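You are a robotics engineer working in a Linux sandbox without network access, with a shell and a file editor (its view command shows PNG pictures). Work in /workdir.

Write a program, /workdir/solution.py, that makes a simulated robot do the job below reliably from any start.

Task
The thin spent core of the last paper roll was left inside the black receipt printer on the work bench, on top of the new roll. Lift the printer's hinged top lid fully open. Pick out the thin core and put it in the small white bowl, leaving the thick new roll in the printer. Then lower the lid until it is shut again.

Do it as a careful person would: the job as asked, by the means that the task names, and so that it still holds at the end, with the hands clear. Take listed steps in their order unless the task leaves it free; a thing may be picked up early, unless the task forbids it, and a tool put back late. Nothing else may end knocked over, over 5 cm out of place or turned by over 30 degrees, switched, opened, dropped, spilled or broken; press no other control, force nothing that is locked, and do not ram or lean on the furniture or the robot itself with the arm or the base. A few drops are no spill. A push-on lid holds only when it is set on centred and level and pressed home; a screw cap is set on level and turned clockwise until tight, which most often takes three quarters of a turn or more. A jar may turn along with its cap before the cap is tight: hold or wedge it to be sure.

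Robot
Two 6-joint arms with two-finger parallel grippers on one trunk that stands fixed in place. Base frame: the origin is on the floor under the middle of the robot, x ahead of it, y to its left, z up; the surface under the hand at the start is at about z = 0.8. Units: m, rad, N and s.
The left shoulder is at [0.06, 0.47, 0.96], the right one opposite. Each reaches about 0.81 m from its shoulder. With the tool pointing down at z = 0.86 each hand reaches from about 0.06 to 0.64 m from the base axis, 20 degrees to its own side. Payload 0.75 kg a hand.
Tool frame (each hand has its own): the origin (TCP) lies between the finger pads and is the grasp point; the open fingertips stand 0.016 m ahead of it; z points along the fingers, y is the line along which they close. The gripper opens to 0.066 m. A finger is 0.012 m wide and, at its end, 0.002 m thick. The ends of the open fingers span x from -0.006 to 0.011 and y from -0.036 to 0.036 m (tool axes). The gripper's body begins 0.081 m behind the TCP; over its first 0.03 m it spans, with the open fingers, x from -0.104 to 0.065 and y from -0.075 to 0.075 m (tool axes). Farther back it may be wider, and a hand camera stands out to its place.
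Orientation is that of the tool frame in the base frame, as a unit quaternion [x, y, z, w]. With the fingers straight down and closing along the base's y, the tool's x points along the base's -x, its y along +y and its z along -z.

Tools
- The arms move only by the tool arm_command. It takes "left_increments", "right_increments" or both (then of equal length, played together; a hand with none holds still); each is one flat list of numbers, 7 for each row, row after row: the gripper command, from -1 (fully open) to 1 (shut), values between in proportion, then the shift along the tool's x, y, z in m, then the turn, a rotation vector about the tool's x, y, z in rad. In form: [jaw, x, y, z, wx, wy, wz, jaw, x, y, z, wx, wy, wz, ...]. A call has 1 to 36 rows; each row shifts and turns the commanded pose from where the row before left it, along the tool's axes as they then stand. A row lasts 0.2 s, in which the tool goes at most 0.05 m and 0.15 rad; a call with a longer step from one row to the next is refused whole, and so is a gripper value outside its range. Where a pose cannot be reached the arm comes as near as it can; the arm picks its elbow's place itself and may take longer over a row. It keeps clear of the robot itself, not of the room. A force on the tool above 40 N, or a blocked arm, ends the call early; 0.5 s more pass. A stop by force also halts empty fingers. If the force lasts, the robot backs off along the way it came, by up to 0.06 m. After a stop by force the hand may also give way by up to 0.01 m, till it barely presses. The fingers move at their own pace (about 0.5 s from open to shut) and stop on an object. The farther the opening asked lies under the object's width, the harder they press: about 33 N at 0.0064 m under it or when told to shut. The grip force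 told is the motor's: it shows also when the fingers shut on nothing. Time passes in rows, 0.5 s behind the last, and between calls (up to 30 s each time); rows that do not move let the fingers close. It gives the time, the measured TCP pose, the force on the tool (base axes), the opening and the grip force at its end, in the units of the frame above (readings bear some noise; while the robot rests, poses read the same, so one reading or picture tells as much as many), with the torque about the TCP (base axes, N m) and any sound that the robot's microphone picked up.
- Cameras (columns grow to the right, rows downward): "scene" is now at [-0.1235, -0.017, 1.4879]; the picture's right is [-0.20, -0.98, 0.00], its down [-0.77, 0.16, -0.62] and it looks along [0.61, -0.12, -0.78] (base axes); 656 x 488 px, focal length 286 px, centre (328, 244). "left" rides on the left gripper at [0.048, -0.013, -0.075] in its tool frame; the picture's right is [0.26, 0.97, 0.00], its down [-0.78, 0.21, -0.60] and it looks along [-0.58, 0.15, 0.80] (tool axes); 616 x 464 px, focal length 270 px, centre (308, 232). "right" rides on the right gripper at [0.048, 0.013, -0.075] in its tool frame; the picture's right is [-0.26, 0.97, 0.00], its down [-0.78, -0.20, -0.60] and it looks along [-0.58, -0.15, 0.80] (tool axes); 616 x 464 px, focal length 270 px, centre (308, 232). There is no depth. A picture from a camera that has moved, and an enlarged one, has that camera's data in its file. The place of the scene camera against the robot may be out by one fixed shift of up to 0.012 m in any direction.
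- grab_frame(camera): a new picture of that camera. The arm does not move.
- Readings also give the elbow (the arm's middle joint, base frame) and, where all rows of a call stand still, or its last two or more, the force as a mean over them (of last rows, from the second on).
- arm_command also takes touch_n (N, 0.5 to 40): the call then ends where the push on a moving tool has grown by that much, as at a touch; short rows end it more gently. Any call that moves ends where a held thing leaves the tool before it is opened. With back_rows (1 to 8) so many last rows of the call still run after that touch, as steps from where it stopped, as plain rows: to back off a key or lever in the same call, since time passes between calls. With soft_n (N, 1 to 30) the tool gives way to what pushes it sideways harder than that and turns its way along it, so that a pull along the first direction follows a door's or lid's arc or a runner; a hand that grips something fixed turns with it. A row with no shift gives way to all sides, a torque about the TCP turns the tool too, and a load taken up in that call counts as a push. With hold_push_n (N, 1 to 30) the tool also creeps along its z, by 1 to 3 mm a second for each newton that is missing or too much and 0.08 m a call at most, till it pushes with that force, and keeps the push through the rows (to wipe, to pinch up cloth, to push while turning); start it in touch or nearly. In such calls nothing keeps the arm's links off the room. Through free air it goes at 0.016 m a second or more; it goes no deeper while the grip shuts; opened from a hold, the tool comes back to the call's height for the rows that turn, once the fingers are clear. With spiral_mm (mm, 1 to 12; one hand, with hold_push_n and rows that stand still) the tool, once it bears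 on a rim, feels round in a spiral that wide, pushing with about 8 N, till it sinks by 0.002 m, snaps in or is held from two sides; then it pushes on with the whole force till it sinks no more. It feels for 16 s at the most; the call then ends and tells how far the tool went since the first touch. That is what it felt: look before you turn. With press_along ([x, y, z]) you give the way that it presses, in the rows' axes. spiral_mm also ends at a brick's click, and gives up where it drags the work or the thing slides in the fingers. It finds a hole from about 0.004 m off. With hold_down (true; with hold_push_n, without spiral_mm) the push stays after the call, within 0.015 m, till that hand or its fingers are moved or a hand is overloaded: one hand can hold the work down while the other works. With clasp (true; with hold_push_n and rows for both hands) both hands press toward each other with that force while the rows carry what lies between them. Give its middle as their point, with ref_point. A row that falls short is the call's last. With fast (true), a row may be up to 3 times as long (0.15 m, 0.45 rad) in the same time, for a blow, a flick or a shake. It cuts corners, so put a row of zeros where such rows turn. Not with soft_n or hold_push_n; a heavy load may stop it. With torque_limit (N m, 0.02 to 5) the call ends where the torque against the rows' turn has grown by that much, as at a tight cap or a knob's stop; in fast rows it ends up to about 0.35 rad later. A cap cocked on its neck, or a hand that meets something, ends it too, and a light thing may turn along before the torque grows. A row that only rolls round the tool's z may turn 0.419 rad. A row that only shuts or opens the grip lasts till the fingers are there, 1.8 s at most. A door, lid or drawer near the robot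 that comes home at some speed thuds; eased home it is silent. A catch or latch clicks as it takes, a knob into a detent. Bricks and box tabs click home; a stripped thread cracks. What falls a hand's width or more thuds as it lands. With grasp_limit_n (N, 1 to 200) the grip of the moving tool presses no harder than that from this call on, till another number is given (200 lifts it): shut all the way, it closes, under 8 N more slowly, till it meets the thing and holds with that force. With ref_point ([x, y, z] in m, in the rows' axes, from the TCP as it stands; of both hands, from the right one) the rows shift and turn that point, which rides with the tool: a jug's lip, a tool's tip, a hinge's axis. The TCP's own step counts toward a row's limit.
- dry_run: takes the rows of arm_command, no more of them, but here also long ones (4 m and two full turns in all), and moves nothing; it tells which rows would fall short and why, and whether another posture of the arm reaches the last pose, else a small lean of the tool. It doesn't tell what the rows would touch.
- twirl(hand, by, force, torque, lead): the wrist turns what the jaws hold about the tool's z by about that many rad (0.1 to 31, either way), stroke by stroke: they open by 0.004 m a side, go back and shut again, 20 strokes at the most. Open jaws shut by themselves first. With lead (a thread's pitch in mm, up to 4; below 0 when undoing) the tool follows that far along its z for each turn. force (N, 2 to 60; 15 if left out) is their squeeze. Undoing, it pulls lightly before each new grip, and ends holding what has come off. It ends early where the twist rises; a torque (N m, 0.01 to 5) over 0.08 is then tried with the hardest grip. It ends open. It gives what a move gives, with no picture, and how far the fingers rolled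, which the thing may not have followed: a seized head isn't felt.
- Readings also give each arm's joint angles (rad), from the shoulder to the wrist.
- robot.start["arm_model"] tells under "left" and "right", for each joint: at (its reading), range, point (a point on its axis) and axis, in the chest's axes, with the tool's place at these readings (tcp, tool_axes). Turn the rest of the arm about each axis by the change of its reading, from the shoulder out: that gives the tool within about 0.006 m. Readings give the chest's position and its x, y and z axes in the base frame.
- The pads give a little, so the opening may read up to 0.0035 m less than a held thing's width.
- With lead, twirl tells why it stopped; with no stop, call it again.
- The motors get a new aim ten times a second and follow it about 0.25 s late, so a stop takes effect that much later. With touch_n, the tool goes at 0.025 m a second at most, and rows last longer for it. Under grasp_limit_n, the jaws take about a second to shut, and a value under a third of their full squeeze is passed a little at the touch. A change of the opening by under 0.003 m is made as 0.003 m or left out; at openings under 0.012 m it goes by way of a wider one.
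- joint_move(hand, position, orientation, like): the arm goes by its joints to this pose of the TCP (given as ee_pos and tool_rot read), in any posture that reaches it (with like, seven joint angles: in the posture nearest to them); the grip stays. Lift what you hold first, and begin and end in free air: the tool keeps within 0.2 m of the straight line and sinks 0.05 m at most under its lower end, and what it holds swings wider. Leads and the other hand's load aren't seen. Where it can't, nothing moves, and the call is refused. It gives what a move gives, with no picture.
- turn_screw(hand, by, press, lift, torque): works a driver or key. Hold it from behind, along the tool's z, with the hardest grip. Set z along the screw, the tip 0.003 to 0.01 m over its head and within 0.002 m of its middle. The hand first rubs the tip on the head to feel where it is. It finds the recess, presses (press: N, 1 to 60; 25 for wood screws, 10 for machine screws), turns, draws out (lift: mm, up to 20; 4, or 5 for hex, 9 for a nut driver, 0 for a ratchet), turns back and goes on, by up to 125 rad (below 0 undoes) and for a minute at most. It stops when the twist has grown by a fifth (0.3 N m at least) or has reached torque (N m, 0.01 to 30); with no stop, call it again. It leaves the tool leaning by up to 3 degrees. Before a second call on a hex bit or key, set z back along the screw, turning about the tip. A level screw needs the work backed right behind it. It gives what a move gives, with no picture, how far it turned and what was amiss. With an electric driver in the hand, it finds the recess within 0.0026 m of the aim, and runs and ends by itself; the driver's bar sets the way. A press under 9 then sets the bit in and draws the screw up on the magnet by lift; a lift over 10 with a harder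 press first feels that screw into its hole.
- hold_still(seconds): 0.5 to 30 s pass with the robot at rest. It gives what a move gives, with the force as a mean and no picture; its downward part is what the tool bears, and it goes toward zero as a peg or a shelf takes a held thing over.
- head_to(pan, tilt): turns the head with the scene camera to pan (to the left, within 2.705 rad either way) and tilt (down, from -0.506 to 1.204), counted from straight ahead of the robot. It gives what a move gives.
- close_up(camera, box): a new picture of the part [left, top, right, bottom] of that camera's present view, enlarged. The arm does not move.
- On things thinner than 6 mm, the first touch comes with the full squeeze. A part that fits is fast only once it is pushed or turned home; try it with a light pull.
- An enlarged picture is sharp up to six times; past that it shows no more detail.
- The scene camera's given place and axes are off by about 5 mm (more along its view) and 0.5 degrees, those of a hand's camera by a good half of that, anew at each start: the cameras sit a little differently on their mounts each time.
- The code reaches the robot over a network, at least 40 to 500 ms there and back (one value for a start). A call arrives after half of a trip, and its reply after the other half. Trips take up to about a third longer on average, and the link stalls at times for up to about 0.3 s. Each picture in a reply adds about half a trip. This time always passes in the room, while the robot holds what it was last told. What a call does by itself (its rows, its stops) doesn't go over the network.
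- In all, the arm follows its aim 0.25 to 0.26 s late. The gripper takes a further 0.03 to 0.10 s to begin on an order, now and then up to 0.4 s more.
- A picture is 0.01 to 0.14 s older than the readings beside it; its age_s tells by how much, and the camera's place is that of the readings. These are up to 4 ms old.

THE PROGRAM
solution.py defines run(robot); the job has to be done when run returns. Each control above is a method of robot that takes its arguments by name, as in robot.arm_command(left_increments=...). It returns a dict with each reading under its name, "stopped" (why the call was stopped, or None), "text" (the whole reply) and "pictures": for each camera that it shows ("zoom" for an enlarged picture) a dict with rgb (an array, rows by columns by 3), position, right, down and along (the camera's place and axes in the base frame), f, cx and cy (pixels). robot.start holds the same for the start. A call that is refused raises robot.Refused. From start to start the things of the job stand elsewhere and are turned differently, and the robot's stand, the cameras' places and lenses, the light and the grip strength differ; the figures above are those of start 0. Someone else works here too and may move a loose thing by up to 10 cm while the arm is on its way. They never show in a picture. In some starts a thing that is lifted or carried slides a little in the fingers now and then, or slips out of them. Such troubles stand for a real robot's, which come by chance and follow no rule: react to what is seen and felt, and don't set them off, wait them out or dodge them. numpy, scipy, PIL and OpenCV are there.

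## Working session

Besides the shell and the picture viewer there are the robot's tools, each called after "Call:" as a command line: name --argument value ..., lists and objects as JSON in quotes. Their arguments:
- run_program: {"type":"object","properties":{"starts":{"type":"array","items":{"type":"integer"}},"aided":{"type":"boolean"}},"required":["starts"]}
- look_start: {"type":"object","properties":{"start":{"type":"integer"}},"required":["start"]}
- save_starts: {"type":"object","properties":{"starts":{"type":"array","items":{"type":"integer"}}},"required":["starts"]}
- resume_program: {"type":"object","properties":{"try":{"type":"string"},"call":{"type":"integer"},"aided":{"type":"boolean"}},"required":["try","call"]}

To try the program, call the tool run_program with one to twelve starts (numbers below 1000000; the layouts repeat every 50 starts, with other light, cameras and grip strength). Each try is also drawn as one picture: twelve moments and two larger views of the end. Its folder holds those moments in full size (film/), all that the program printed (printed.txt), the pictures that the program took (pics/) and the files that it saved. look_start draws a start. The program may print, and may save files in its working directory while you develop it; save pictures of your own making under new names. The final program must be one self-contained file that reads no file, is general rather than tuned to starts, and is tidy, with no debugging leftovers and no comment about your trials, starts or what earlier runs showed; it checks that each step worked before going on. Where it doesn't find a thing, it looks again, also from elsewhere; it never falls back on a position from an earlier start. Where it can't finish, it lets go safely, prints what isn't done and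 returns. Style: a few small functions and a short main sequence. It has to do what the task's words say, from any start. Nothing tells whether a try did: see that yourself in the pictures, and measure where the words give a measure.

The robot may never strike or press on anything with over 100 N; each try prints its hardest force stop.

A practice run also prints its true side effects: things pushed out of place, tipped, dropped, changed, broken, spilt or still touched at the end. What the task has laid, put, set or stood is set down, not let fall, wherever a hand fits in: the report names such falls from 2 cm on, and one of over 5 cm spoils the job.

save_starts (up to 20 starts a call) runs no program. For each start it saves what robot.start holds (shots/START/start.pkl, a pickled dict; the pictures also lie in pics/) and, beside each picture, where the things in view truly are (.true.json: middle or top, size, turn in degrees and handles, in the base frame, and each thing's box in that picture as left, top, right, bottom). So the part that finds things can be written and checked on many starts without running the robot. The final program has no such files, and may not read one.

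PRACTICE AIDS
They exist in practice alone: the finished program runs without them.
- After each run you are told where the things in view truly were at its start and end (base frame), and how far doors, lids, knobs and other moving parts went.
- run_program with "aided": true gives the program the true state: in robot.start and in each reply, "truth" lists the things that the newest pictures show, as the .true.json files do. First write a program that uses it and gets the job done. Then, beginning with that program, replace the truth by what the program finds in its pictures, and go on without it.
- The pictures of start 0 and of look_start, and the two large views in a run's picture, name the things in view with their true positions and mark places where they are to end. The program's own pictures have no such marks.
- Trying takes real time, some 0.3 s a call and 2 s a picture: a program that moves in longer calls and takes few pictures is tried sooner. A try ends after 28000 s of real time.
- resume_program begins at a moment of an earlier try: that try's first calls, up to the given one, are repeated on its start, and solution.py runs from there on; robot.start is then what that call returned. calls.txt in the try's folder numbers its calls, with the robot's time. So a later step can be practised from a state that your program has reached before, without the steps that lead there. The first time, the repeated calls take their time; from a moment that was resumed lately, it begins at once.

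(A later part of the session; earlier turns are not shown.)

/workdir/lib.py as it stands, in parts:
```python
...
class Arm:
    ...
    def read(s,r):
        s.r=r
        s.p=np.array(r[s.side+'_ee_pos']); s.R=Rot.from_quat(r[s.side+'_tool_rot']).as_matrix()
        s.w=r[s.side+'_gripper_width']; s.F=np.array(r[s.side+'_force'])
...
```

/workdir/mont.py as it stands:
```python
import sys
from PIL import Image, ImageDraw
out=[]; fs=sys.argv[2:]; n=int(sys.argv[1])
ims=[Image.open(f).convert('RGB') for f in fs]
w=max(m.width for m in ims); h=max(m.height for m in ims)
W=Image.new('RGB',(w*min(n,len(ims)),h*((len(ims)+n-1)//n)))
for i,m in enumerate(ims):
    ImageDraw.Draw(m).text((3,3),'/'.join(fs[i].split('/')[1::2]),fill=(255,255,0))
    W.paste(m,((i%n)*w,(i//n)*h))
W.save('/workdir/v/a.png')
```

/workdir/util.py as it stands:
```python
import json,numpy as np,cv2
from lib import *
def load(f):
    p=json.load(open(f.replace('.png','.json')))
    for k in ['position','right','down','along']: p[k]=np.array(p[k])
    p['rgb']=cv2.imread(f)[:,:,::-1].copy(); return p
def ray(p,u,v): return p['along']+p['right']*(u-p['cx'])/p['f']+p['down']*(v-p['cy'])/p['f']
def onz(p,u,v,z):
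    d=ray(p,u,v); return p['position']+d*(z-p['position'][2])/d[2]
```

```bash
cd /workdir; ls runs/008_start2; cat > an1.py <<'E'
import pickle,kin,numpy as np
from lib import Rot
np.set_printoptions(precision=3,suppress=True,linewidth=170)
for s in [2,3,8]:
    D=pickle.load(open(f'runs/008_start{s}/log.pkl','rb')); kin.M=D['model']
    for side in ['left','right']:
        E=[];prev=None;FE=[]
        for l in D['log']:
            if l['side']!=side: continue
            q=np.array(l['q']); p,R,_=kin.fk(side,q)
            FE.append(np.r_[(p-l['p'])*1000,np.degrees(Rot.from_matrix(R@l['R'].T).as_rotvec())])
            qm,_=kin.ik(side,l['p'],l['R'],q); qc,_=kin.ik(side,l['cp'],l['cR'],q)
            if prev is not None:
                E.append(np.r_[(qc-qm)[[0,1,3,4,5,6]],(qm-prev)[[0,1,3,4,5,6]]])
                if s==2 and side=='left': print((qc-qm)[[0,1,3,4,5,6]],(qm-prev)[[0,1,3,4,5,6]],((l['p']-l['cp'])*1000).round(1))
            prev=qm
        E=np.array(E); print(s,side,'fk err',np.mean(FE,0),np.std(FE,0))
        print('  up  ',np.array([np.mean(E[E[:,6+j]>0.01,j]) for j in range(6)]),np.array([np.std(E[E[:,6+j]>0.01,j]) for j in range(6)]))
        print('  down',np.array([np.mean(E[E[:,6+j]<-0.01,j]) for j in range(6)]),np.array([np.std(E[E[:,6+j]<-0.01,j]) for j in range(6)]))
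E
python3 an1.py; python3 mont.py 4 runs/008_start2/pics/0[0-9][1-9]_{left,right}.png runs/008_start2/pics/0[1-9]0_{left,right}.png 2>/dev/null || python3 mont.py 4 $(ls runs/008_start2/pics/*.png | grep -v 000_)
```

```text
calls.txt
film
film.png
log.pkl
pics
printed.txt
solution.py
[ 0.003 -0.025  0.01  -0.01  -0.008  0.002] [ 0.052 -0.042  0.282 -0.171 -0.299  0.162] [ 1.7 -1.7 -9. ]
[ 0.004 -0.025  0.008 -0.005 -0.006  0.006] [ 0.056 -0.019  0.231 -0.281 -0.241  0.288] [ 2.1 -0.1 -9. ]
[ 0.     0.002  0.004 -0.007 -0.006  0.003] [ 0.031  0.001  0.119 -0.22  -0.103  0.25 ] [0.  0.4 1.6]
[-0.002 -0.021 -0.012  0.     0.005  0.001] [-0.016 -0.009 -0.037  0.06   0.002 -0.137] [ -1.9   0.2 -13.9]
[-0.    -0.018  0.003 -0.007  0.006  0.006] [-0.043 -0.129  0.003  0.121  0.062 -0.149] [ 0.9 -3.2 -7. ]
[ 0.005  0.012 -0.01  -0.01   0.005  0.01 ] [ 0.069  0.169 -0.108 -0.05   0.004  0.082] [-1.4  2.6  1.2]
[ 0.001 -0.02  -0.012  0.003  0.003 -0.002] [ 0.005  0.001 -0.032 -0.005  0.037 -0.005] [ -0.4   1.2 -13.5]
[-0.007 -0.029  0.006  0.001 -0.008 -0.007] [-0.115 -0.022  0.004  0.112 -0.071 -0.142] [  0.1  -3.4 -11.5]
[ 0.001 -0.023 -0.     0.003  0.009 -0.007] [ 0.118 -0.005  0.059 -0.136  0.076  0.231] [ 1.6 -2.1 -9.8]
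[-0.     0.005 -0.005 -0.003 -0.004  0.001] [-0.071  0.021 -0.152  0.097 -0.017 -0.183] [-1.5  1.6 -0.2]
[ 0.002  0.008 -0.003  0.    -0.    -0.003] [ 0.002  0.038 -0.001 -0.02  -0.009  0.003] [-0.1  2.   2.6]
[ 0.    -0.011  0.007 -0.01  -0.002  0.006] [-0.024 -0.001  0.047 -0.084 -0.078  0.089] [ 0.6 -1.6 -3.9]
[ 0.005 -0.025  0.008 -0.005  0.005  0.006] [ 0.062 -0.05   0.155 -0.091  0.046  0.131] [ 3.  -1.4 -8.5]
[ 0.003 -0.019 -0.016  0.002  0.01  -0.005] [ 0.002 -0.025 -0.149  0.167  0.12  -0.222] [  0.4   0.8 -14.3]
[-0.002 -0.026  0.008 -0.003 -0.012 -0.003] [ 0.018 -0.018  0.19  -0.169 -0.159  0.234] [ 1.  -0.6 -9.5]
[-0.005  0.001 -0.007 -0.002  0.002  0.001] [-0.043 -0.004 -0.211  0.197  0.127 -0.242] [-2.7 -1.2 -2.4]
[-0.003  0.019 -0.003 -0.005 -0.004 -0.001] [-0.031  0.065  0.029 -0.026 -0.075  0.061] [-2.8  0.6  7.1]
[-0.    -0.009 -0.009 -0.002  0.003  0.003] [-0.28  -0.497  0.094  0.644  0.708 -0.682] [ 0.1 -0.6 -5.5]
2 left fk err [ 0.056  0.045  0.233 -0.004  0.007 -0.015] [0.234 0.215 0.308 0.073 0.07  0.059]
  up   [ 0.002  0.011  0.003 -0.002  0.005  0.002] [0.002 0.005 0.006 0.003 0.003 0.005]
  down [-0.002 -0.022 -0.01  -0.005 -0.006 -0.   ] [0.002 0.006 0.004 0.004 0.003 0.004]
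2 right fk err [ 0.019  0.116 -0.185 -0.014  0.003 -0.011] [0.311 0.242 0.47  0.06  0.058 0.084]
  up   [ 0.001 -0.001  0.009  0.022  0.    -0.005] [0.001 0.002 0.003 0.008 0.004 0.008]
  down [-0.003 -0.046 -0.011  0.014 -0.006 -0.014] [0.001 0.002 0.004 0.007 0.004 0.007]
3 left fk err [ 0.106  0.145  0.077 -0.004 -0.004  0.015] [0.252 0.277 0.363 0.057 0.053 0.06 ]
  up   [ 0.001  0.012  0.01  -0.001  0.004  0.001] [0.001 0.006 0.005 0.004 0.003 0.004]
  down [-0.002 -0.025 -0.013 -0.005 -0.01  -0.002] [0.004 0.007 0.008 0.003 0.005 0.006]
3 right fk err [ 0.193 -0.171 -0.007 -0.012  0.004 -0.028] [0.357 0.26  0.441 0.059 0.056 0.055]
  up   [ 0.002  0.017  0.003  0.009 -0.001  0.003] [0.003 0.006 0.006 0.006 0.005 0.01 ]
  down [-0.004 -0.031 -0.009 -0.006 -0.005 -0.01 ] [0.003 0.003 0.01  0.009 0.004 0.007]
8 left fk err [-0.071 -0.044  0.066 -0.002  0.032  0.01 ] [0.258 0.265 0.418 0.069 0.03  0.067]
  up   [ 0.002  0.011  0.004 -0.002  0.004  0.004] [0.002 0.001 0.007 0.005 0.004 0.003]
  down [-0.001 -0.019 -0.011 -0.006 -0.006 -0.003] [0.004 0.006 0.003 0.003 0.003 0.005]
8 right fk err [ 0.051 -0.133  0.017 -0.018  0.038 -0.016] [0.254 0.273 0.438 0.067 0.073 0.062]
  up   [ 0.004  0.01   0.007 -0.003 -0.     0.015] [0.001 0.001 0.006 0.009 0.004 0.01 ]
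  down [-0.003 -0.027 -0.009 -0.015 -0.008  0.002] [0.002 0.002 0.002 0.009 0.004 0.01 ]
```

View /workdir/v/a.png

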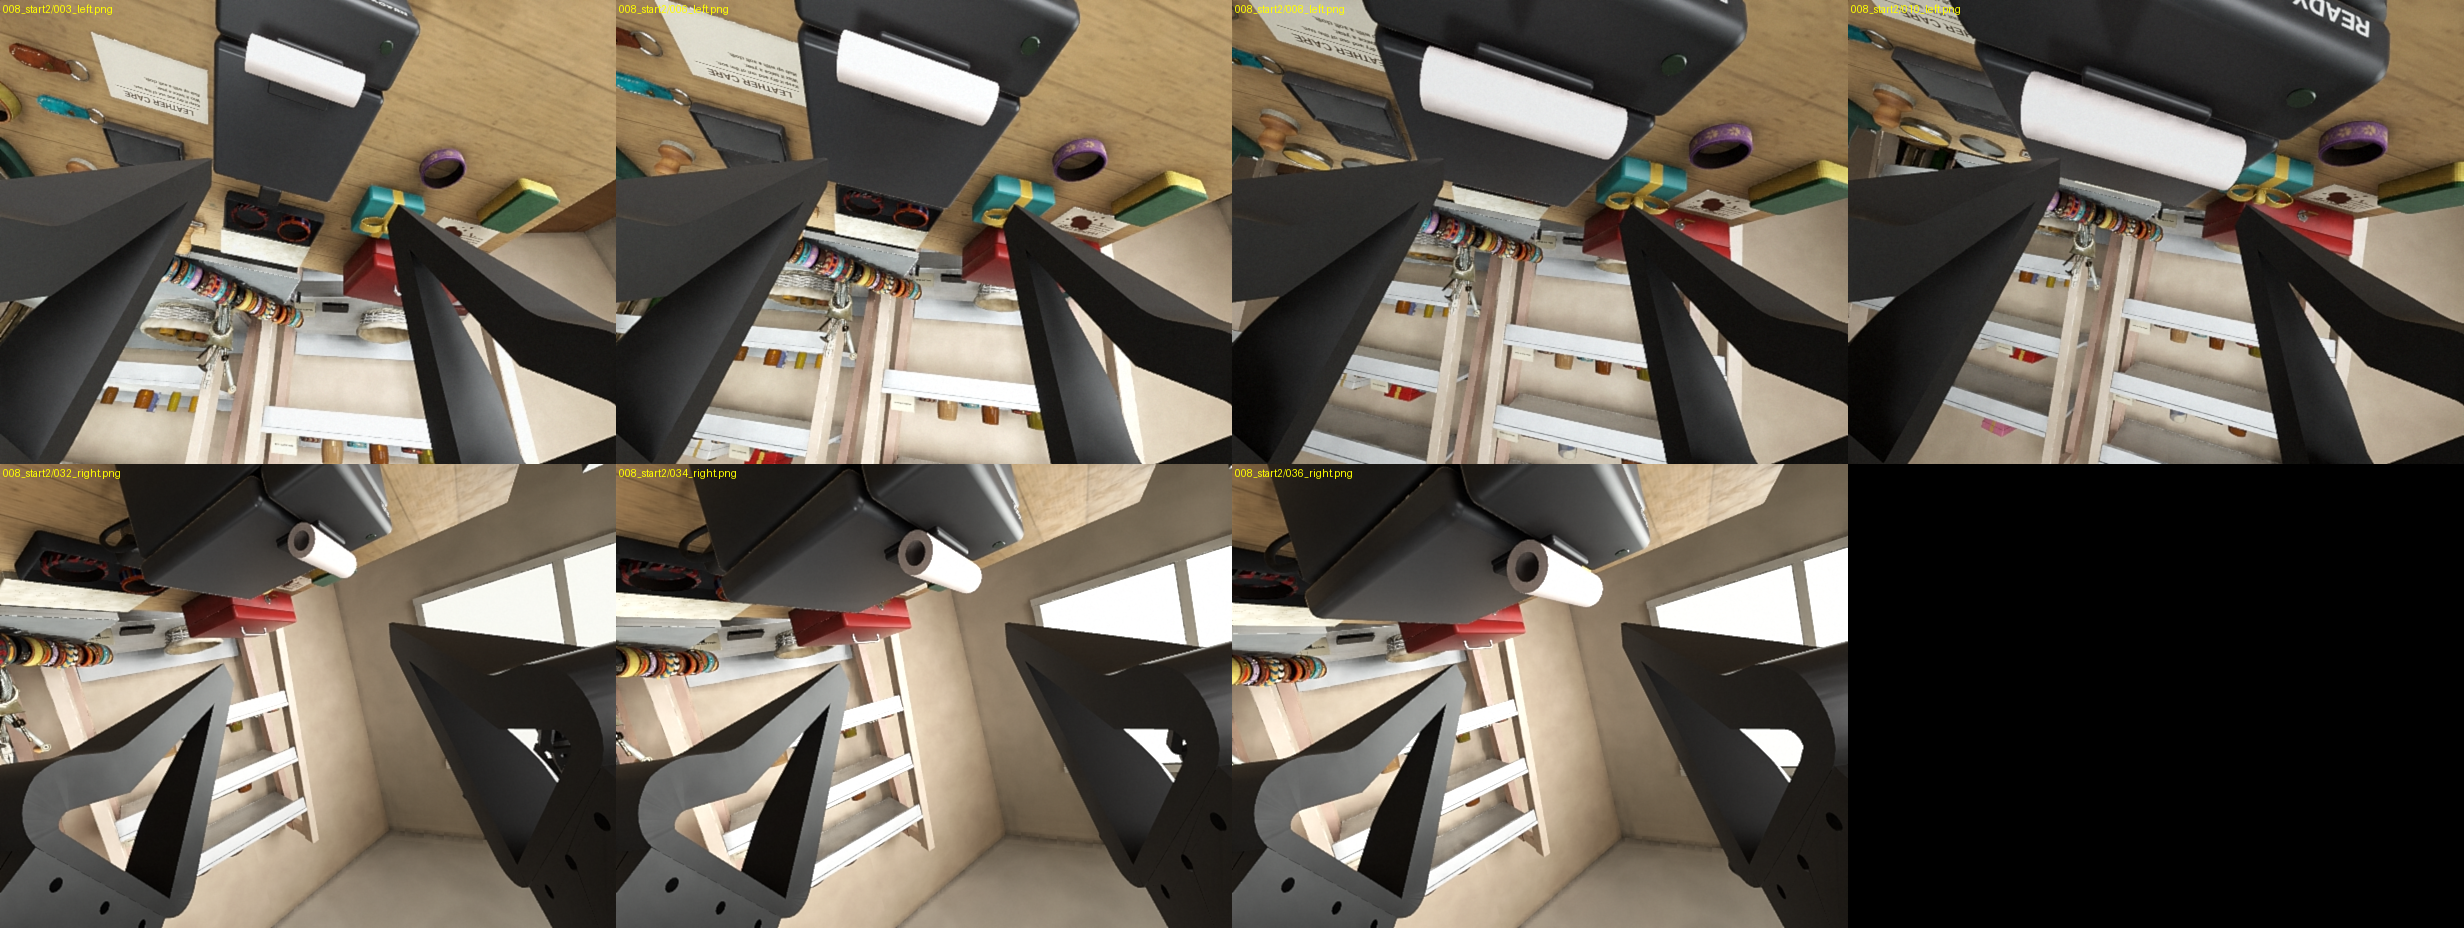

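```bash
cd /workdir
cat > vis.py <<'E'
import numpy as np, cv2
from scipy.spatial.transform import Rotation as Rot
from scipy.ndimage import map_coordinates

def rot(v): return Rot.from_rotvec(v).as_matrix()
def project(pic, pts):
    d = np.asarray(pts) - pic['position']
    depth = np.maximum(d @ pic['along'], 0.005)
    return np.stack([pic['cx'] + pic['f'] * (d @ pic['right']) / depth, pic['cy'] + pic['f'] * (d @ pic['down']) / depth], -1)
def rounded_box(lo, hi, r):
    d = np.array([[np.cos(a) * np.cos(b), np.sin(a) * np.cos(b), np.sin(b)] for a in np.radians([0, 30, 60, 90]) for b in np.radians([0, 30, 60, 90])])
    mid, half = np.add(lo, hi) / 2, np.subtract(hi, lo) / 2
    return np.vstack([mid + (half - r + r * d) * [i, j, k] for i in (-1, 1) for j in (-1, 1) for k in (-1, 1)])
G=dict(bx0=-.095,bx1=.095,by=.07,bz=.1,br=.012,cx0=-.095,cx1=-.05,cy=.07,cr=.005,lx0=-.047,lx1=.095,ly=.07,lr=.004,top=.122)
def prism(lo,hi,r):
    d=np.array([[np.cos(a),np.sin(a),0] for a in np.radians([0,22.5,45,67.5,90])])
    mid, half = np.add(lo, hi) / 2, np.subtract(hi, lo) / 2
    return np.vstack([mid + (half - [r,r,0] + r * d) * [i, j, k] for i in (-1, 1) for j in (-1, 1) for k in (-1, 1)])
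HINGE=np.array([.095,0,.102])
def printer_parts(angle=0,G=G):
    g=type('g',(),G)
    body=rounded_box([g.bx0,-g.by,0],[g.bx1,g.by,g.bz],g.br)
    cover=rounded_box([g.cx0,-g.cy,.1],[g.cx1,g.cy,g.top],g.cr)
    lid=rounded_box([g.lx0,-g.ly,.102],[g.lx1,g.ly,g.top],g.lr)
    tab=rounded_box([-.064,-.025,.124],[-.024,.025,.129],.001)
    R=rot([0,angle,0])
    return [body,cover,(lid-HINGE)@R.T+HINGE,(tab-HINGE)@R.T+HINGE]
CORE=np.array([[.011*np.cos(a),y,.011*np.sin(a)] for a in np.linspace(0,2*np.pi,24,endpoint=False) for y in (-.04,.04)])
def tones(pic):
    rgb=cv2.GaussianBlur(pic['rgb'].astype(np.float32),(0,0),0.7)
    hi,lo=rgb.max(2),rgb.min(2)
    return hi,lo,(hi-lo)/(hi+20)
def blackness(pic):
    hi,lo,sat=tones(pic); return -(np.log(hi+10)+2*sat)
def whiteness(pic):
    hi,lo,sat=tones(pic); return np.log(lo+30)-sat
def outline(pic,parts,hidden=(),gap=4):
    """Samples of the parts' joint outline: vertex pairs, blend and outward normal."""
    h,w=pic['rgb'].shape[:2]
    masks=[];out=[];first=0
    uvs=[project(pic,p) for p in list(parts)+list(hidden)]
    hulls=[cv2.convexHull(u.astype(np.float32),returnPoints=False)[:,0] for u in uvs]
    cover=np.zeros((h,w),np.uint8)
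    for u,hl in list(zip(uvs,hulls))[:len(parts)]: cv2.fillConvexPoly(cover,np.int32(np.clip(u[hl],-8000,8000)*16),1,shift=4)
    block=np.zeros((h,w),np.uint8)
    for u,hl in list(zip(uvs,hulls))[len(parts):]: cv2.fillConvexPoly(block,np.int32(np.clip(u[hl],-8000,8000)*16),1,shift=4)
    cover|=cv2.dilate(block,np.ones((11,11),np.uint8))
    I,J,T,N=[],[],[],[]
    for u,hl in zip(uvs[:len(parts)],hulls):
        nx=np.roll(hl,-1); d=u[nx]-u[hl]; L=np.linalg.norm(d,axis=1)+1e-9; cum=np.r_[0,np.cumsum(L)]
        s=np.arange(0,cum[-1],gap); k=np.searchsorted(cum,s,'right')-1
        t=(s-cum[k])/L[k]; n=d[k][:,::-1]*[1,-1]/L[k,None]
        at=u[hl[k]]+t[:,None]*d[k]
        ok=(at>4).all(1)&(at<[w-5,h-5]).all(1)
        o=np.int32(np.clip(at+3*n,0,[w-1,h-1])+.5)
        ok&=cover[o[:,1],o[:,0]]==0
        I+=[hl[k][ok]+first];J+=[nx[k][ok]+first];T+=[t[ok]];N+=[n[ok]];first+=len(u)
    return [np.concatenate(a) for a in (I,J,T,N)]
def sample(img,uv): return map_coordinates(img,[uv[...,1],uv[...,0]],order=1,mode='nearest')
def fit(pic,tone,model,x0,sigma,hidden=lambda x:(),reach=40,step=0.35):
    """Fits model(x) -> convex parts to the picture's edges. Returns x and the share of outline that was found."""
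    x0=np.array(x0,float); x=x0.copy(); sigma=np.array(sigma,float)
    window=reach
    for it in range(16):
        i,j,t,n=outline(pic,model(x),hidden(x))
        if len(i)<12: return x,0
        def place(x):
            u=project(pic,np.vstack(model(x))); return u[i]+t[:,None]*(u[j]-u[i])
        at=place(x)
        if it==0:
            g=np.arange(-reach,reach+1,3.); sh=np.stack(np.meshgrid(g,g),-1).reshape(-1,1,2)
            soft=cv2.GaussianBlur(tone,(0,0),2)
            a,m=at[::2],n[::2]
            score=np.clip(sample(soft,a+sh-4*m)-sample(soft,a+sh+4*m),-step,3*step).mean(1)
            score-=0.3*step*(sh[:,0]**2).sum(1)/reach**2
            miss=n@sh[score.argmax(),0]; good=np.ones(len(i)); window=max(reach/2,4); scale=window
        else:
            s=np.arange(-window-2,window+2.1,.5)
            line=sample(tone,at[:,None]+s[:,None]*n[:,None])
            drop=line[:,:-6]-line[:,6:]; s=s[3:-3]
            k=(drop*np.exp(-.5*(s/window)**2)).argmax(1)
            near=np.abs(s-s[k][:,None])<=1.5; wt=np.maximum(drop,1e-6)**2*near
            miss=(wt*s).sum(1)/wt.sum(1); good=np.clip(drop[np.arange(len(k)),k]/step-.5,0,1)
            scale=max(window/3,.8); window=max(window*.75,2.5)
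        Jm=np.stack([((place(x+e*1e-2)-at)*n).sum(1)/1e-2 for e in np.diag(sigma)],1)
        d=np.zeros(len(x))
        for _ in range(4):
            w=good/(1+((miss-Jm@d)/scale)**2)**2/(3*scale)**2
            d=np.linalg.solve(Jm.T@(Jm*w[:,None])+np.eye(len(x)),Jm.T@(w*miss)-(x-x0)/sigma)
        x=x+d*sigma
    fit.dbg=(at,n,miss,good)
    return x,float(np.mean((good>.3)&(np.abs(miss)<1.5)))
def fingers(width):
    f=np.array([[x*a,width/2+y,z] for z,a,ys in [(.017,.007,(0,.003)),(-.03,.031,(0,.022)),(-.065,.031,(0,.04))] for x in (-1,1) for y in ys])
    return [f,f*[1,-1,1]]
def draw(pic,parts,hidden=(),scale=1):
    im=cv2.resize(pic['rgb'][:,:,::-1],None,fx=scale,fy=scale,interpolation=cv2.INTER_CUBIC)
    im=(255*(im/255.)**.7).astype(np.uint8)
    for ps,c in ((parts,(0,255,0)),(hidden,(255,0,0))):
        for p in ps:
            u=(project(pic,p)+.5)*scale-.5; cv2.polylines(im,[np.int32(np.clip(cv2.convexHull(u.astype(np.float32)),-8000,8000)*16)],True,c,1,cv2.LINE_AA,4)
    return im
E
cat > an2.py <<'E'
import pickle,glob,time
from util import *
from vis import *
ims=[]
for s in [2,3,8]:
    D=pickle.load(open(f'runs/008_start{s}/log.pkl','rb'))
    P=np.array([t for t in D['truth'] if t['name']=='receipt printer'][0]['centre']); P[2]=.8
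    fs=[f for f in sorted(glob.glob(f'runs/008_start{s}/pics/*.png')) if '000_' not in f]
    for f,l in zip(fs,[l for l in D['log'] if l['pic']]):
        pic=load(f); tcp=l['p']
        def tr(x,p): return (p+P-tcp-x[:3])@rot(x[3:6])+tcp
        parts=printer_parts()
        model=lambda x:[tr(x,p) for p in parts]
        hid=lambda x:[p@l['R'].T+tcp for p in fingers(.066)]+[tr(x,CORE+[-.05,0,.14])]
        t=time.time()
        x,q=fit(pic,blackness(pic),model,np.zeros(6),[.008]*3+[.06]*3,hid)
        print(s,l['side'],(x[:3]*1000).round(1),np.degrees(x[3:]).round(1),'tool',np.degrees(l['R'].T@x[3:]).round(1),round(q,2),round(time.time()-t,2))
        if s==2: ims.append(draw(pic,model(x),hid(x)))
cv2.imwrite('v/a.png',np.vstack([np.hstack([ims[0],ims[2],ims[3]]),np.hstack(ims[4:7])]))
E
python3 an2.py
```

```text
2 left [-0.2  5.4 -1.3] [1.6 2.1 2.2] tool [-2.3  2.1 -1.5] 0.87 0.2
2 left [ 1.5  5.9 -3.5] [2.  1.6 2.5] tool [-2.9  1.6 -1.2] 0.73 0.17
2 left [ 5.   4.1 -2.7] [3.1 1.7 3.5] tool [-4.6  1.8 -0.8] 0.84 0.18
2 left [ 5.5  7.9 -2.2] [1.5 0.2 3. ] tool [-3.1  0.2 -1.1] 0.86 0.18
2 right [ 1.4 -0.3  8.6] [ 1.8 -0.2 -2.2] tool [ 1.6 -1.7  1.6] 0.58 0.18
2 right [-2.3 -9.1  8.5] [ 2.7  0.1 -3. ] tool [ 2.  -2.5  2.5] 0.82 0.18
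2 right [-2.6 -8.5  8.8] [ 2.8  0.1 -2.8] tool [ 1.8 -2.6  2.4] 0.74 0.18
3 left [-0.7  0.7  1.4] [ 0.5  3.  -4.9] tool [1.2 3.1 4.7] 0.89 0.18
3 left [ 0.4  4.2 -1.6] [ 1.1  3.4 -3.5] tool [0.8 3.3 3.7] 0.72 0.18
3 left [ 1.5  4.7 -4.1] [ 3.6  3.6 -1.9] tool [-1.6  3.5  3.8] 0.9 0.19
3 left [ 1.4  7.6 -4.4] [ 3.9  2.4 -1.6] tool [-1.7  2.4  3.9] 0.86 0.14
3 right [-3.2 -5.1 -0.9] [-1.  -0.   0.8] tool [-0.5  0.9 -0.7] 0.79 0.16
3 right [-4.3 -6.  -4.4] [-0.3 -0.3 -0.1] tool [ 0.3  0.1 -0.2] 0.8 0.17
3 right [-1.2 -3.6 -1.6] [-1.6 -0.1  0.5] tool [-0.   1.5 -0.8] 0.82 0.17
8 left [0.9 5.  3. ] [0.8 3.8 1.4] tool [-1.3  3.8 -1. ] 0.83 0.17
8 left [ 0.2  4.2 -1.1] [2.8 2.9 2.2] tool [-3.5  2.9 -0.5] 0.68 0.18
8 left [ 4.5  9.8 -1.1] [2.3 3.5 3.9] tool [-4.2  3.6 -1.5] 0.81 0.18
8 left [ 1.3  9.2 -1. ] [3.6 0.9 2.6] tool [-4.4  0.8  0.7] 0.51 0.18
8 right [2.  2.1 1.6] [ 0.6 -0.9  0.9] tool [-0.4 -0.9 -1.1] 0.74 0.17
8 right [0.8 3.1 1.7] [ 0.7 -1.   1. ] tool [-0.5 -1.  -1.1] 0.82 0.18
8 right [2.4 4.6 3.5] [-0.  -0.7  1.7] tool [-1.  -0.2 -1.5] 0.78 0.18
```

View /workdir/v/a.png

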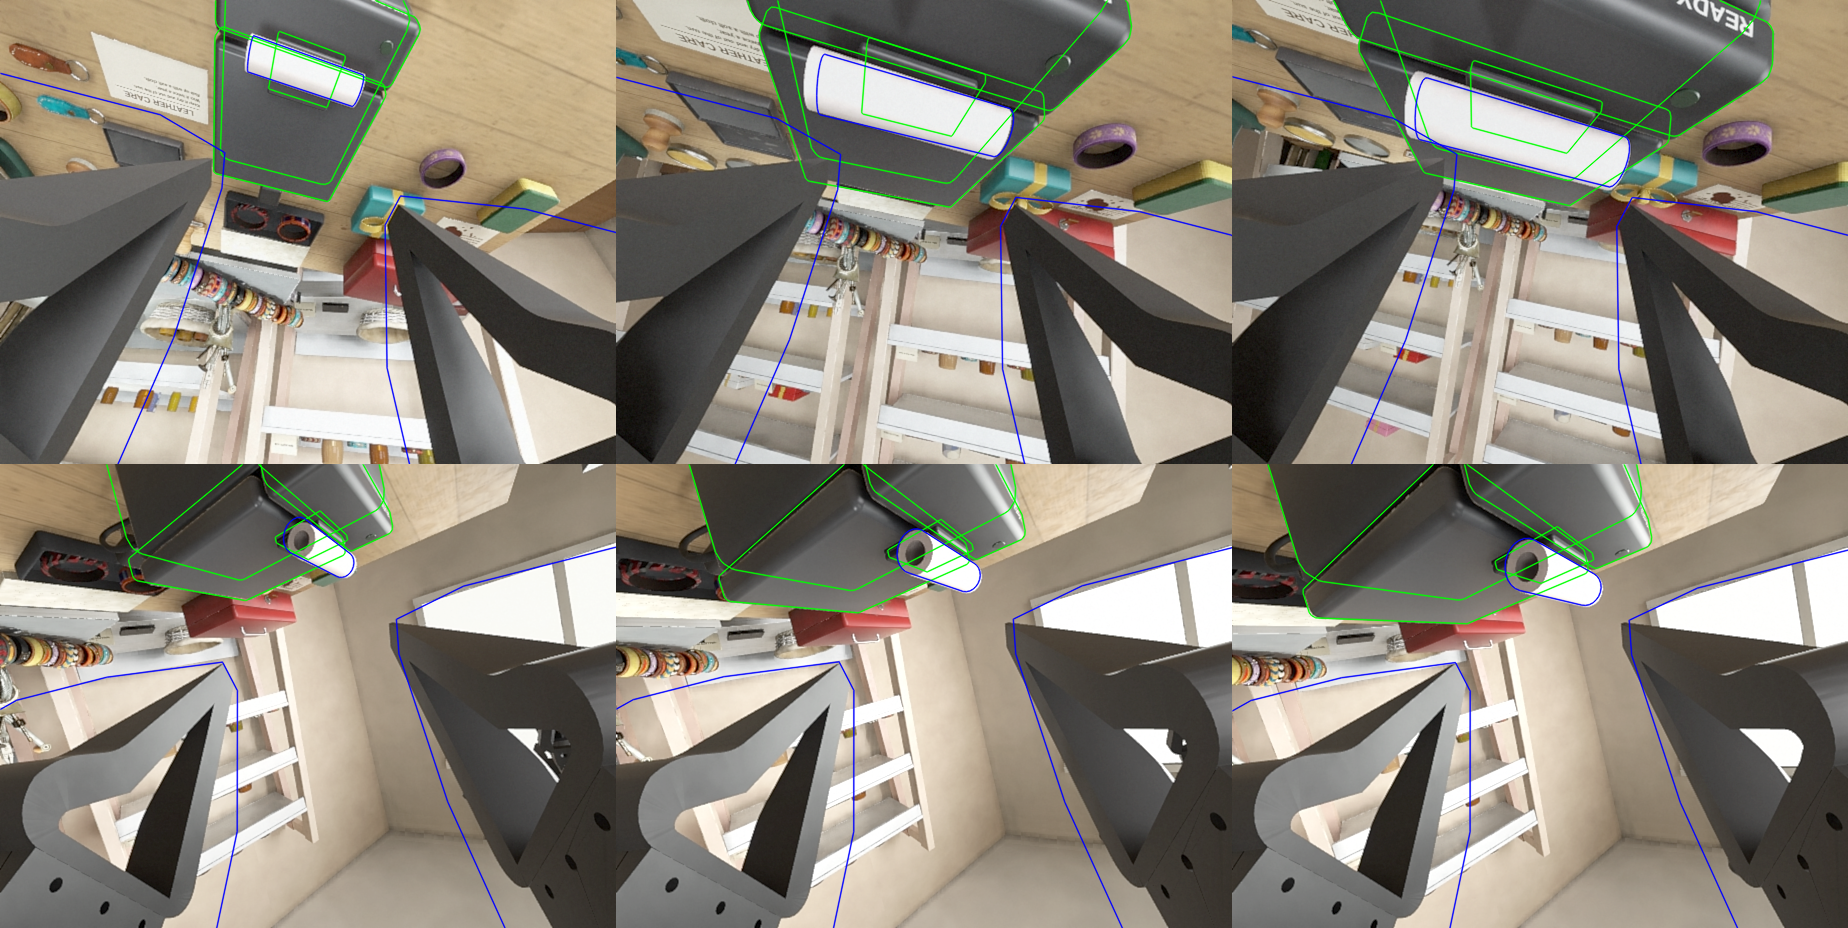

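```bash
cd /workdir; cat > an3.py <<'E'
import pickle,glob,time,sys
from util import *
from vis import *
import vis
items=[]
for s in [2,3,8]:
    D=pickle.load(open(f'runs/008_start{s}/log.pkl','rb'))
    P=np.array([t for t in D['truth'] if t['name']=='receipt printer'][0]['centre']); P[2]=.8
    fs=[f for f in sorted(glob.glob(f'runs/008_start{s}/pics/*.png')) if '000_' not in f]
    for f,l in zip(fs,[l for l in D['log'] if l['pic']]):
        items.append(dict(pic=load(f),P=P,tcp=l['p'],hid=[p@l['R'].T+l['p'] for p in fingers(.066)],core=True))
P=np.array([.45,.1,.8])
for f,core in [('003_start0/pics/001_zoom',1),('006_start0/pics/014_zoom',0)]:
    items.append(dict(pic=load(f'runs/{f}.png'),P=P,tcp=P,hid=[],core=core))
mount={'left':np.array([[.26,.97,0],[-.78,.21,-.6],[-.58,.15,.8]]),'right':np.array([[-.26,.97,0],[-.78,-.2,-.6],[-.58,-.15,.8]])}
for f,core in [('006_start0/pics/016_right',0),('007_start0/pics/016_left',0),('007_start0/pics/018_left',0),('007_start0/pics/021_left',0),('005_start0/pics/004_left',1),('005_start0/pics/011_right',1)]:
    pic=load(f'runs/{f}.png'); side=f.split('_')[-1]
    R=np.c_[pic['right'],pic['down'],pic['along']]@mount[side]; tcp=pic['position']-R@[.048,-.013 if side=='left' else .013,-.075]
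    items.append(dict(pic=pic,P=P,tcp=tcp,hid=[p@R.T+tcp for p in fingers(.066)],core=core))
keys=['bx0','bx1','by','bz','br','cx0','cx1','cr','lx0','lx1','ly','lr','cy']
g=dict(G)
for it in range(5):
    H=np.eye(len(keys))/.004**2; b=-np.array([g[k]-G[k] for k in keys])/.004**2; Q=[]; ims=[]
    for I in items:
        pic=I['pic']; parts=printer_parts(0,g)
        tr=lambda x,p:(p+I['P']-I['tcp']-x[:3])@rot(x[3:6])+I['tcp']
        model=lambda x,parts=parts:[tr(x,p) for p in parts]
        hid=lambda x:I['hid']+([tr(x,CORE+[-.05,0,.14])] if I['core'] else [])
        sig=np.array([.008]*3+[.06]*3) if I['hid'] else np.array([.015]*3+[.01]*3)
        x,q=fit(pic,blackness(pic),model,np.zeros(6),sig,hid); Q.append(q)
        I['x']=x
        i,j,t,n=outline(pic,model(x),hid(x))
        def place(ps):
            u=project(pic,np.vstack(ps)); return u[i]+t[:,None]*(u[j]-u[i])
        at=place(model(x)); s=np.arange(-7,7.1,.5)
        line=sample(blackness(pic),at[:,None]+s[:,None]*n[:,None]); drop=line[:,:-6]-line[:,6:]; s=s[3:-3]
        k=drop.argmax(1); miss=s[k]; w=np.clip(drop.max(1)/.35-.5,0,1)/(1+(miss/2)**2)**2/9
        Jp=np.stack([((place(model(x+e*1e-2))-at)*n).sum(1)/1e-2 for e in np.diag(sig)],1)
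        Jg=np.stack([((place(model(x,printer_parts(0,{**g,kk:g[kk]+1e-4})))-at)*n).sum(1)/1e-4 for kk in keys],1)
        A=np.linalg.inv(Jp.T@(Jp*w[:,None])+np.eye(6)); B=Jg.T@(Jp*w[:,None])
        H+=Jg.T@(Jg*w[:,None])-B@A@B.T; b+=Jg.T@(w*miss)-B@A@(Jp.T@(w*miss)-x/sig)
        ims.append(draw(pic,model(x))[:464,:616])
    d=np.linalg.solve(H,b)
    for k,v in zip(keys,d): g[k]+=v
    print(np.mean(Q).round(3),{k:round(float(v)*1000,1) for k,v in g.items()})
print(np.round(Q,2))
cv2.imwrite('v/a.png',np.vstack([np.hstack([ims[22],ims[23],ims[24]]),np.hstack([ims[25],ims[26],ims[2]])]))
E
python3 an3.py
```

```text
0.727 {'bx0': -96.0, 'bx1': 94.9, 'by': 69.5, 'bz': 99.9, 'br': 11.1, 'cx0': -95.6, 'cx1': -50.0, 'cy': 69.4, 'cr': 5.1, 'lx0': -47.1, 'lx1': 95.2, 'ly': 70.2, 'lr': 5.2, 'top': 122.0}
0.741 {'bx0': -96.3, 'bx1': 94.5, 'by': 69.3, 'bz': 100.2, 'br': 10.2, 'cx0': -95.7, 'cx1': -49.7, 'cy': 69.1, 'cr': 5.1, 'lx0': -46.4, 'lx1': 95.1, 'ly': 70.2, 'lr': 5.7, 'top': 122.0}
0.757 {'bx0': -96.7, 'bx1': 94.4, 'by': 69.2, 'bz': 101.0, 'br': 9.8, 'cx0': -95.8, 'cx1': -49.5, 'cy': 69.0, 'cr': 5.0, 'lx0': -45.7, 'lx1': 94.6, 'ly': 70.1, 'lr': 5.7, 'top': 122.0}
0.761 {'bx0': -97.0, 'bx1': 94.5, 'by': 69.1, 'bz': 102.5, 'br': 9.9, 'cx0': -95.8, 'cx1': -49.2, 'cy': 68.8, 'cr': 4.9, 'lx0': -44.8, 'lx1': 94.3, 'ly': 69.9, 'lr': 5.7, 'top': 122.0}
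0.775 {'bx0': -97.2, 'bx1': 94.6, 'by': 69.2, 'bz': 103.4, 'br': 9.9, 'cx0': -96.0, 'cx1': -49.1, 'cy': 68.9, 'cr': 4.9, 'lx0': -44.5, 'lx1': 94.0, 'ly': 69.9, 'lr': 5.3, 'top': 122.0}
[0.95 0.79 0.84 0.88 0.56 0.59 0.81 0.97 0.81 0.97 0.91 0.85 0.81 0.85 0.96 0.78 0.76 0.52 0.84 0.85 0.84 0.79 0.72 0.41 0.81 0.88 0.57 0.97 0.16]
```

View /workdir/v/a.png

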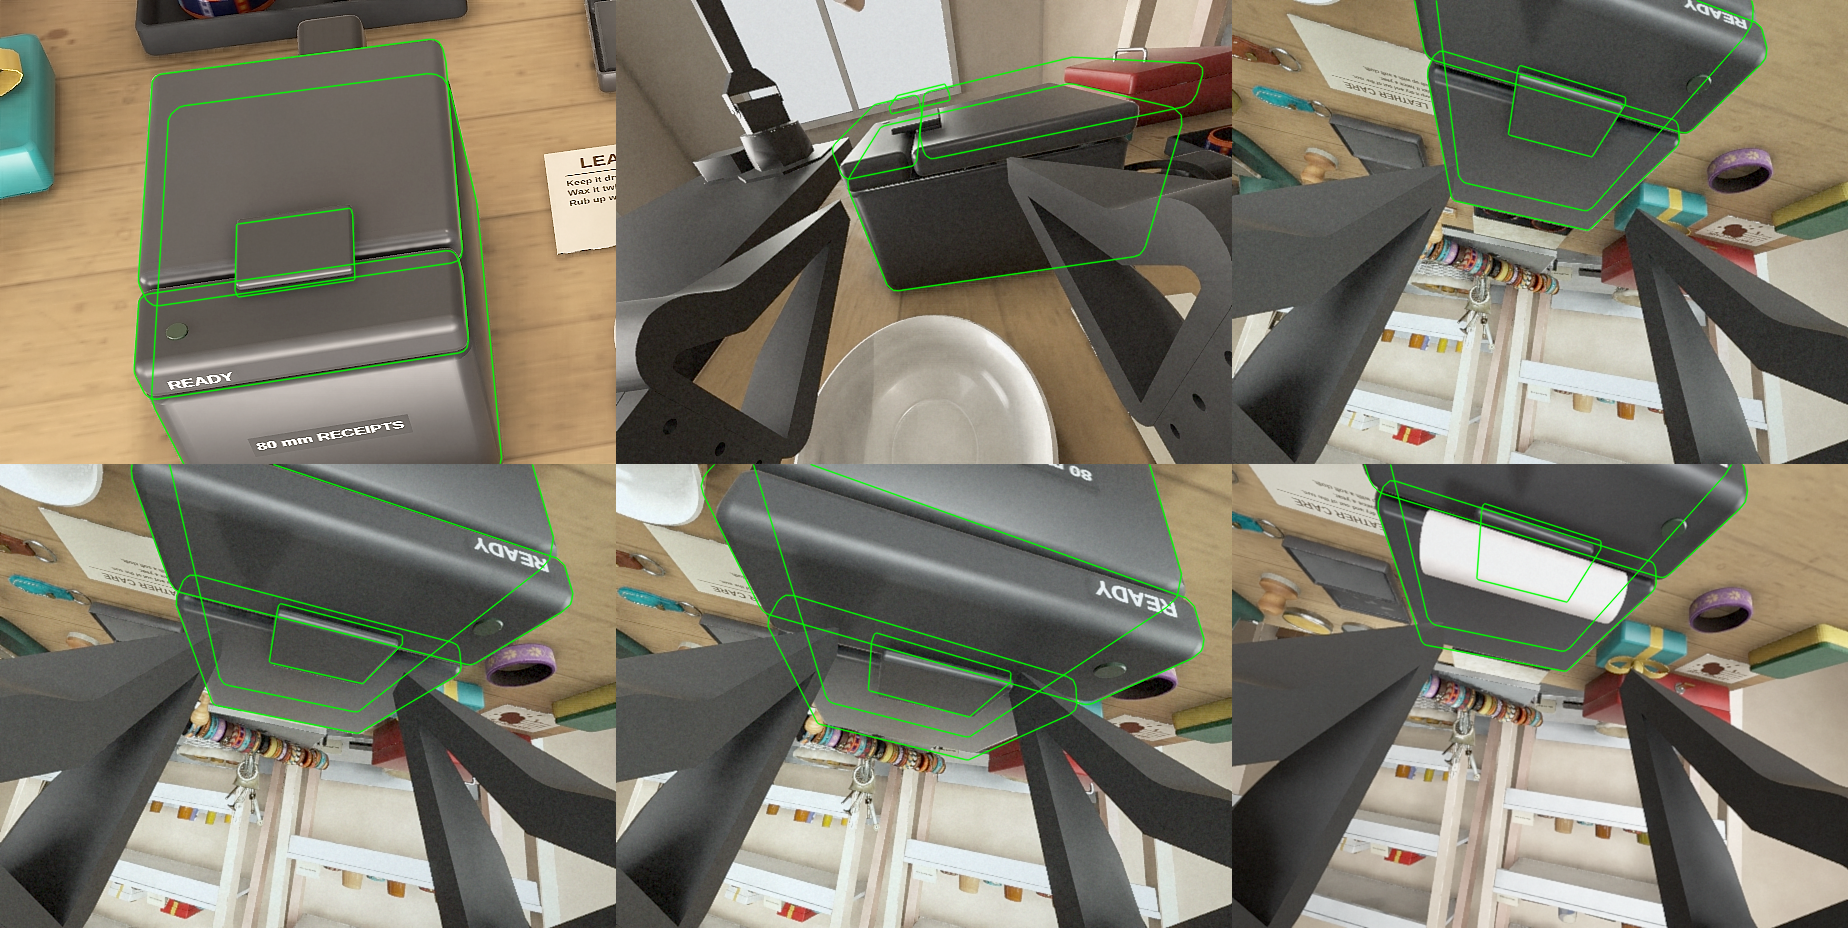

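```bash
cd /workdir; python3 - <<'E'
s=open('vis.py').read()
a=s.index('def fit('); b=s.index('def fingers')
s=s[:a]+'''def edges_across(tone, at, normals, reach):
    """For each outline sample the offsets and strengths of the strongest edges along its normal."""
    s = np.arange(-reach - 2, reach + 2.1, 0.5)
    line = sample(tone, at[:, None] + s[:, None] * normals[:, None])
    drop, s = line[:, :-7] - line[:, 7:], s[:-7] + 1.75
    before, peak, after = drop[:, :-2], drop[:, 1:-1], drop[:, 2:]
    offset = s[1:-1] + 0.25 * (before - after) / np.minimum(before + after - 2 * peak, -1e-6)
    strength = np.maximum(peak, 0) * ((peak >= before) & (peak > after))
    best = np.argsort(-strength, 1)[:, :4]
    return np.take_along_axis(offset, best, 1), np.tanh(np.take_along_axis(strength, best, 1) / 0.5) ** 2
def fit(pic,tone,model,x0,sigma,hidden=lambda x:(),reach=60,step=0.35):
    """Fits model(x) -> convex parts to the picture's edges. Returns x and the share of outline that was found."""
    x0, sigma, rng = np.array(x0, float), np.array(sigma, float), np.random.default_rng(0)
    z = np.zeros(len(x0))
    for window, spread, fine in ((reach, 1.2, 3), (reach * 0.6, 0.7, 1.5), (reach * 0.3, 0.3, 1), (4, 0, 0.8)):
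        x = x0 + z * sigma
        i, j, t, n = outline(pic, model(x), hidden(x))
        if len(i) < 12: return x, 0
        def place(x):
            u=project(pic,np.vstack(model(x))); return u[i]+t[:,None]*(u[j]-u[i])
        at = place(x)
        J = np.stack([((place(x + e / 100) - at) * n).sum(1) * 100 for e in np.diag(sigma)], 1)
        offset, strength = edges_across(tone, at, n, window)
        d = spread * rng.standard_normal((60 if spread else 1, len(z))); d[0] = 0
        for scale in np.geomspace(max(window / 6, fine), fine, 9):
            miss = offset - (d @ J.T)[..., None]
            w = strength / (1 + (miss / scale) ** 2 / 4) ** 2
            k = w.argmax(2)[..., None]
            w, miss = np.take_along_axis(w, k, 2)[..., 0], np.take_along_axis(miss, k, 2)[..., 0]
            Jw = J.T * w[:, None] / (3 * scale) ** 2
            d += np.linalg.solve(Jw @ J + np.eye(len(z)), Jw @ miss[..., None] - (z + d)[..., None])[..., 0]
        best = (w.mean(1) - 0.004 * ((z + d) ** 2).sum(1)).argmax()
        z = z + d[best]
    return x0 + z * sigma, float(w[best].mean())
'''+s[b:]
s=s.replace("body=rounded_box([g.bx0,-g.by,0],[g.bx1,g.by,g.bz],g.br)","body=prism([g.bx0,-g.by,g.bz0],[g.bx1,g.by,g.bz],g.br)").replace("G=dict(","G=dict(bz0=0.003,")
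open('vis.py','w').write(s)
E
sed -i "s/keys=\['bx0'/keys=['bz0','bx0'/" an3.py; time python3 an3.py
```

```text
0.629 {'bz0': 5.1, 'bx0': -96.5, 'bx1': 94.2, 'by': 70.0, 'bz': 99.4, 'br': 13.2, 'cx0': -95.7, 'cx1': -50.6, 'cy': 69.0, 'cr': 5.1, 'lx0': -47.5, 'lx1': 94.0, 'ly': 69.6, 'lr': 5.0, 'top': 122.0}
0.655 {'bz0': 5.2, 'bx0': -97.0, 'bx1': 93.7, 'by': 70.0, 'bz': 99.1, 'br': 12.7, 'cx0': -95.9, 'cx1': -50.4, 'cy': 68.8, 'cr': 5.0, 'lx0': -46.8, 'lx1': 93.8, 'ly': 69.6, 'lr': 5.2, 'top': 122.0}
0.666 {'bz0': 4.9, 'bx0': -97.2, 'bx1': 93.1, 'by': 69.9, 'bz': 99.2, 'br': 11.8, 'cx0': -95.9, 'cx1': -50.0, 'cy': 68.7, 'cr': 4.9, 'lx0': -45.9, 'lx1': 93.5, 'ly': 69.7, 'lr': 5.5, 'top': 122.0}
0.685 {'bz0': 4.9, 'bx0': -97.4, 'bx1': 93.0, 'by': 69.9, 'bz': 98.8, 'br': 11.5, 'cx0': -96.1, 'cx1': -49.7, 'cy': 68.6, 'cr': 4.9, 'lx0': -45.2, 'lx1': 93.3, 'ly': 69.8, 'lr': 5.6, 'top': 122.0}
0.693 {'bz0': 4.8, 'bx0': -97.4, 'bx1': 93.0, 'by': 69.8, 'bz': 98.8, 'br': 11.4, 'cx0': -96.1, 'cx1': -49.4, 'cy': 68.7, 'cr': 4.9, 'lx0': -45.0, 'lx1': 93.2, 'ly': 69.7, 'lr': 5.5, 'top': 122.0}
[0.89 0.75 0.69 0.75 0.62 0.65 0.63 0.92 0.76 0.82 0.76 0.63 0.59 0.68 0.86 0.72 0.73 0.62 0.63 0.64 0.61 0.68 0.64 0.39 0.72 0.72 0.52 0.8  0.66]
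real	0m37.567s
user	0m36.653s
sys	0m0.548s
```

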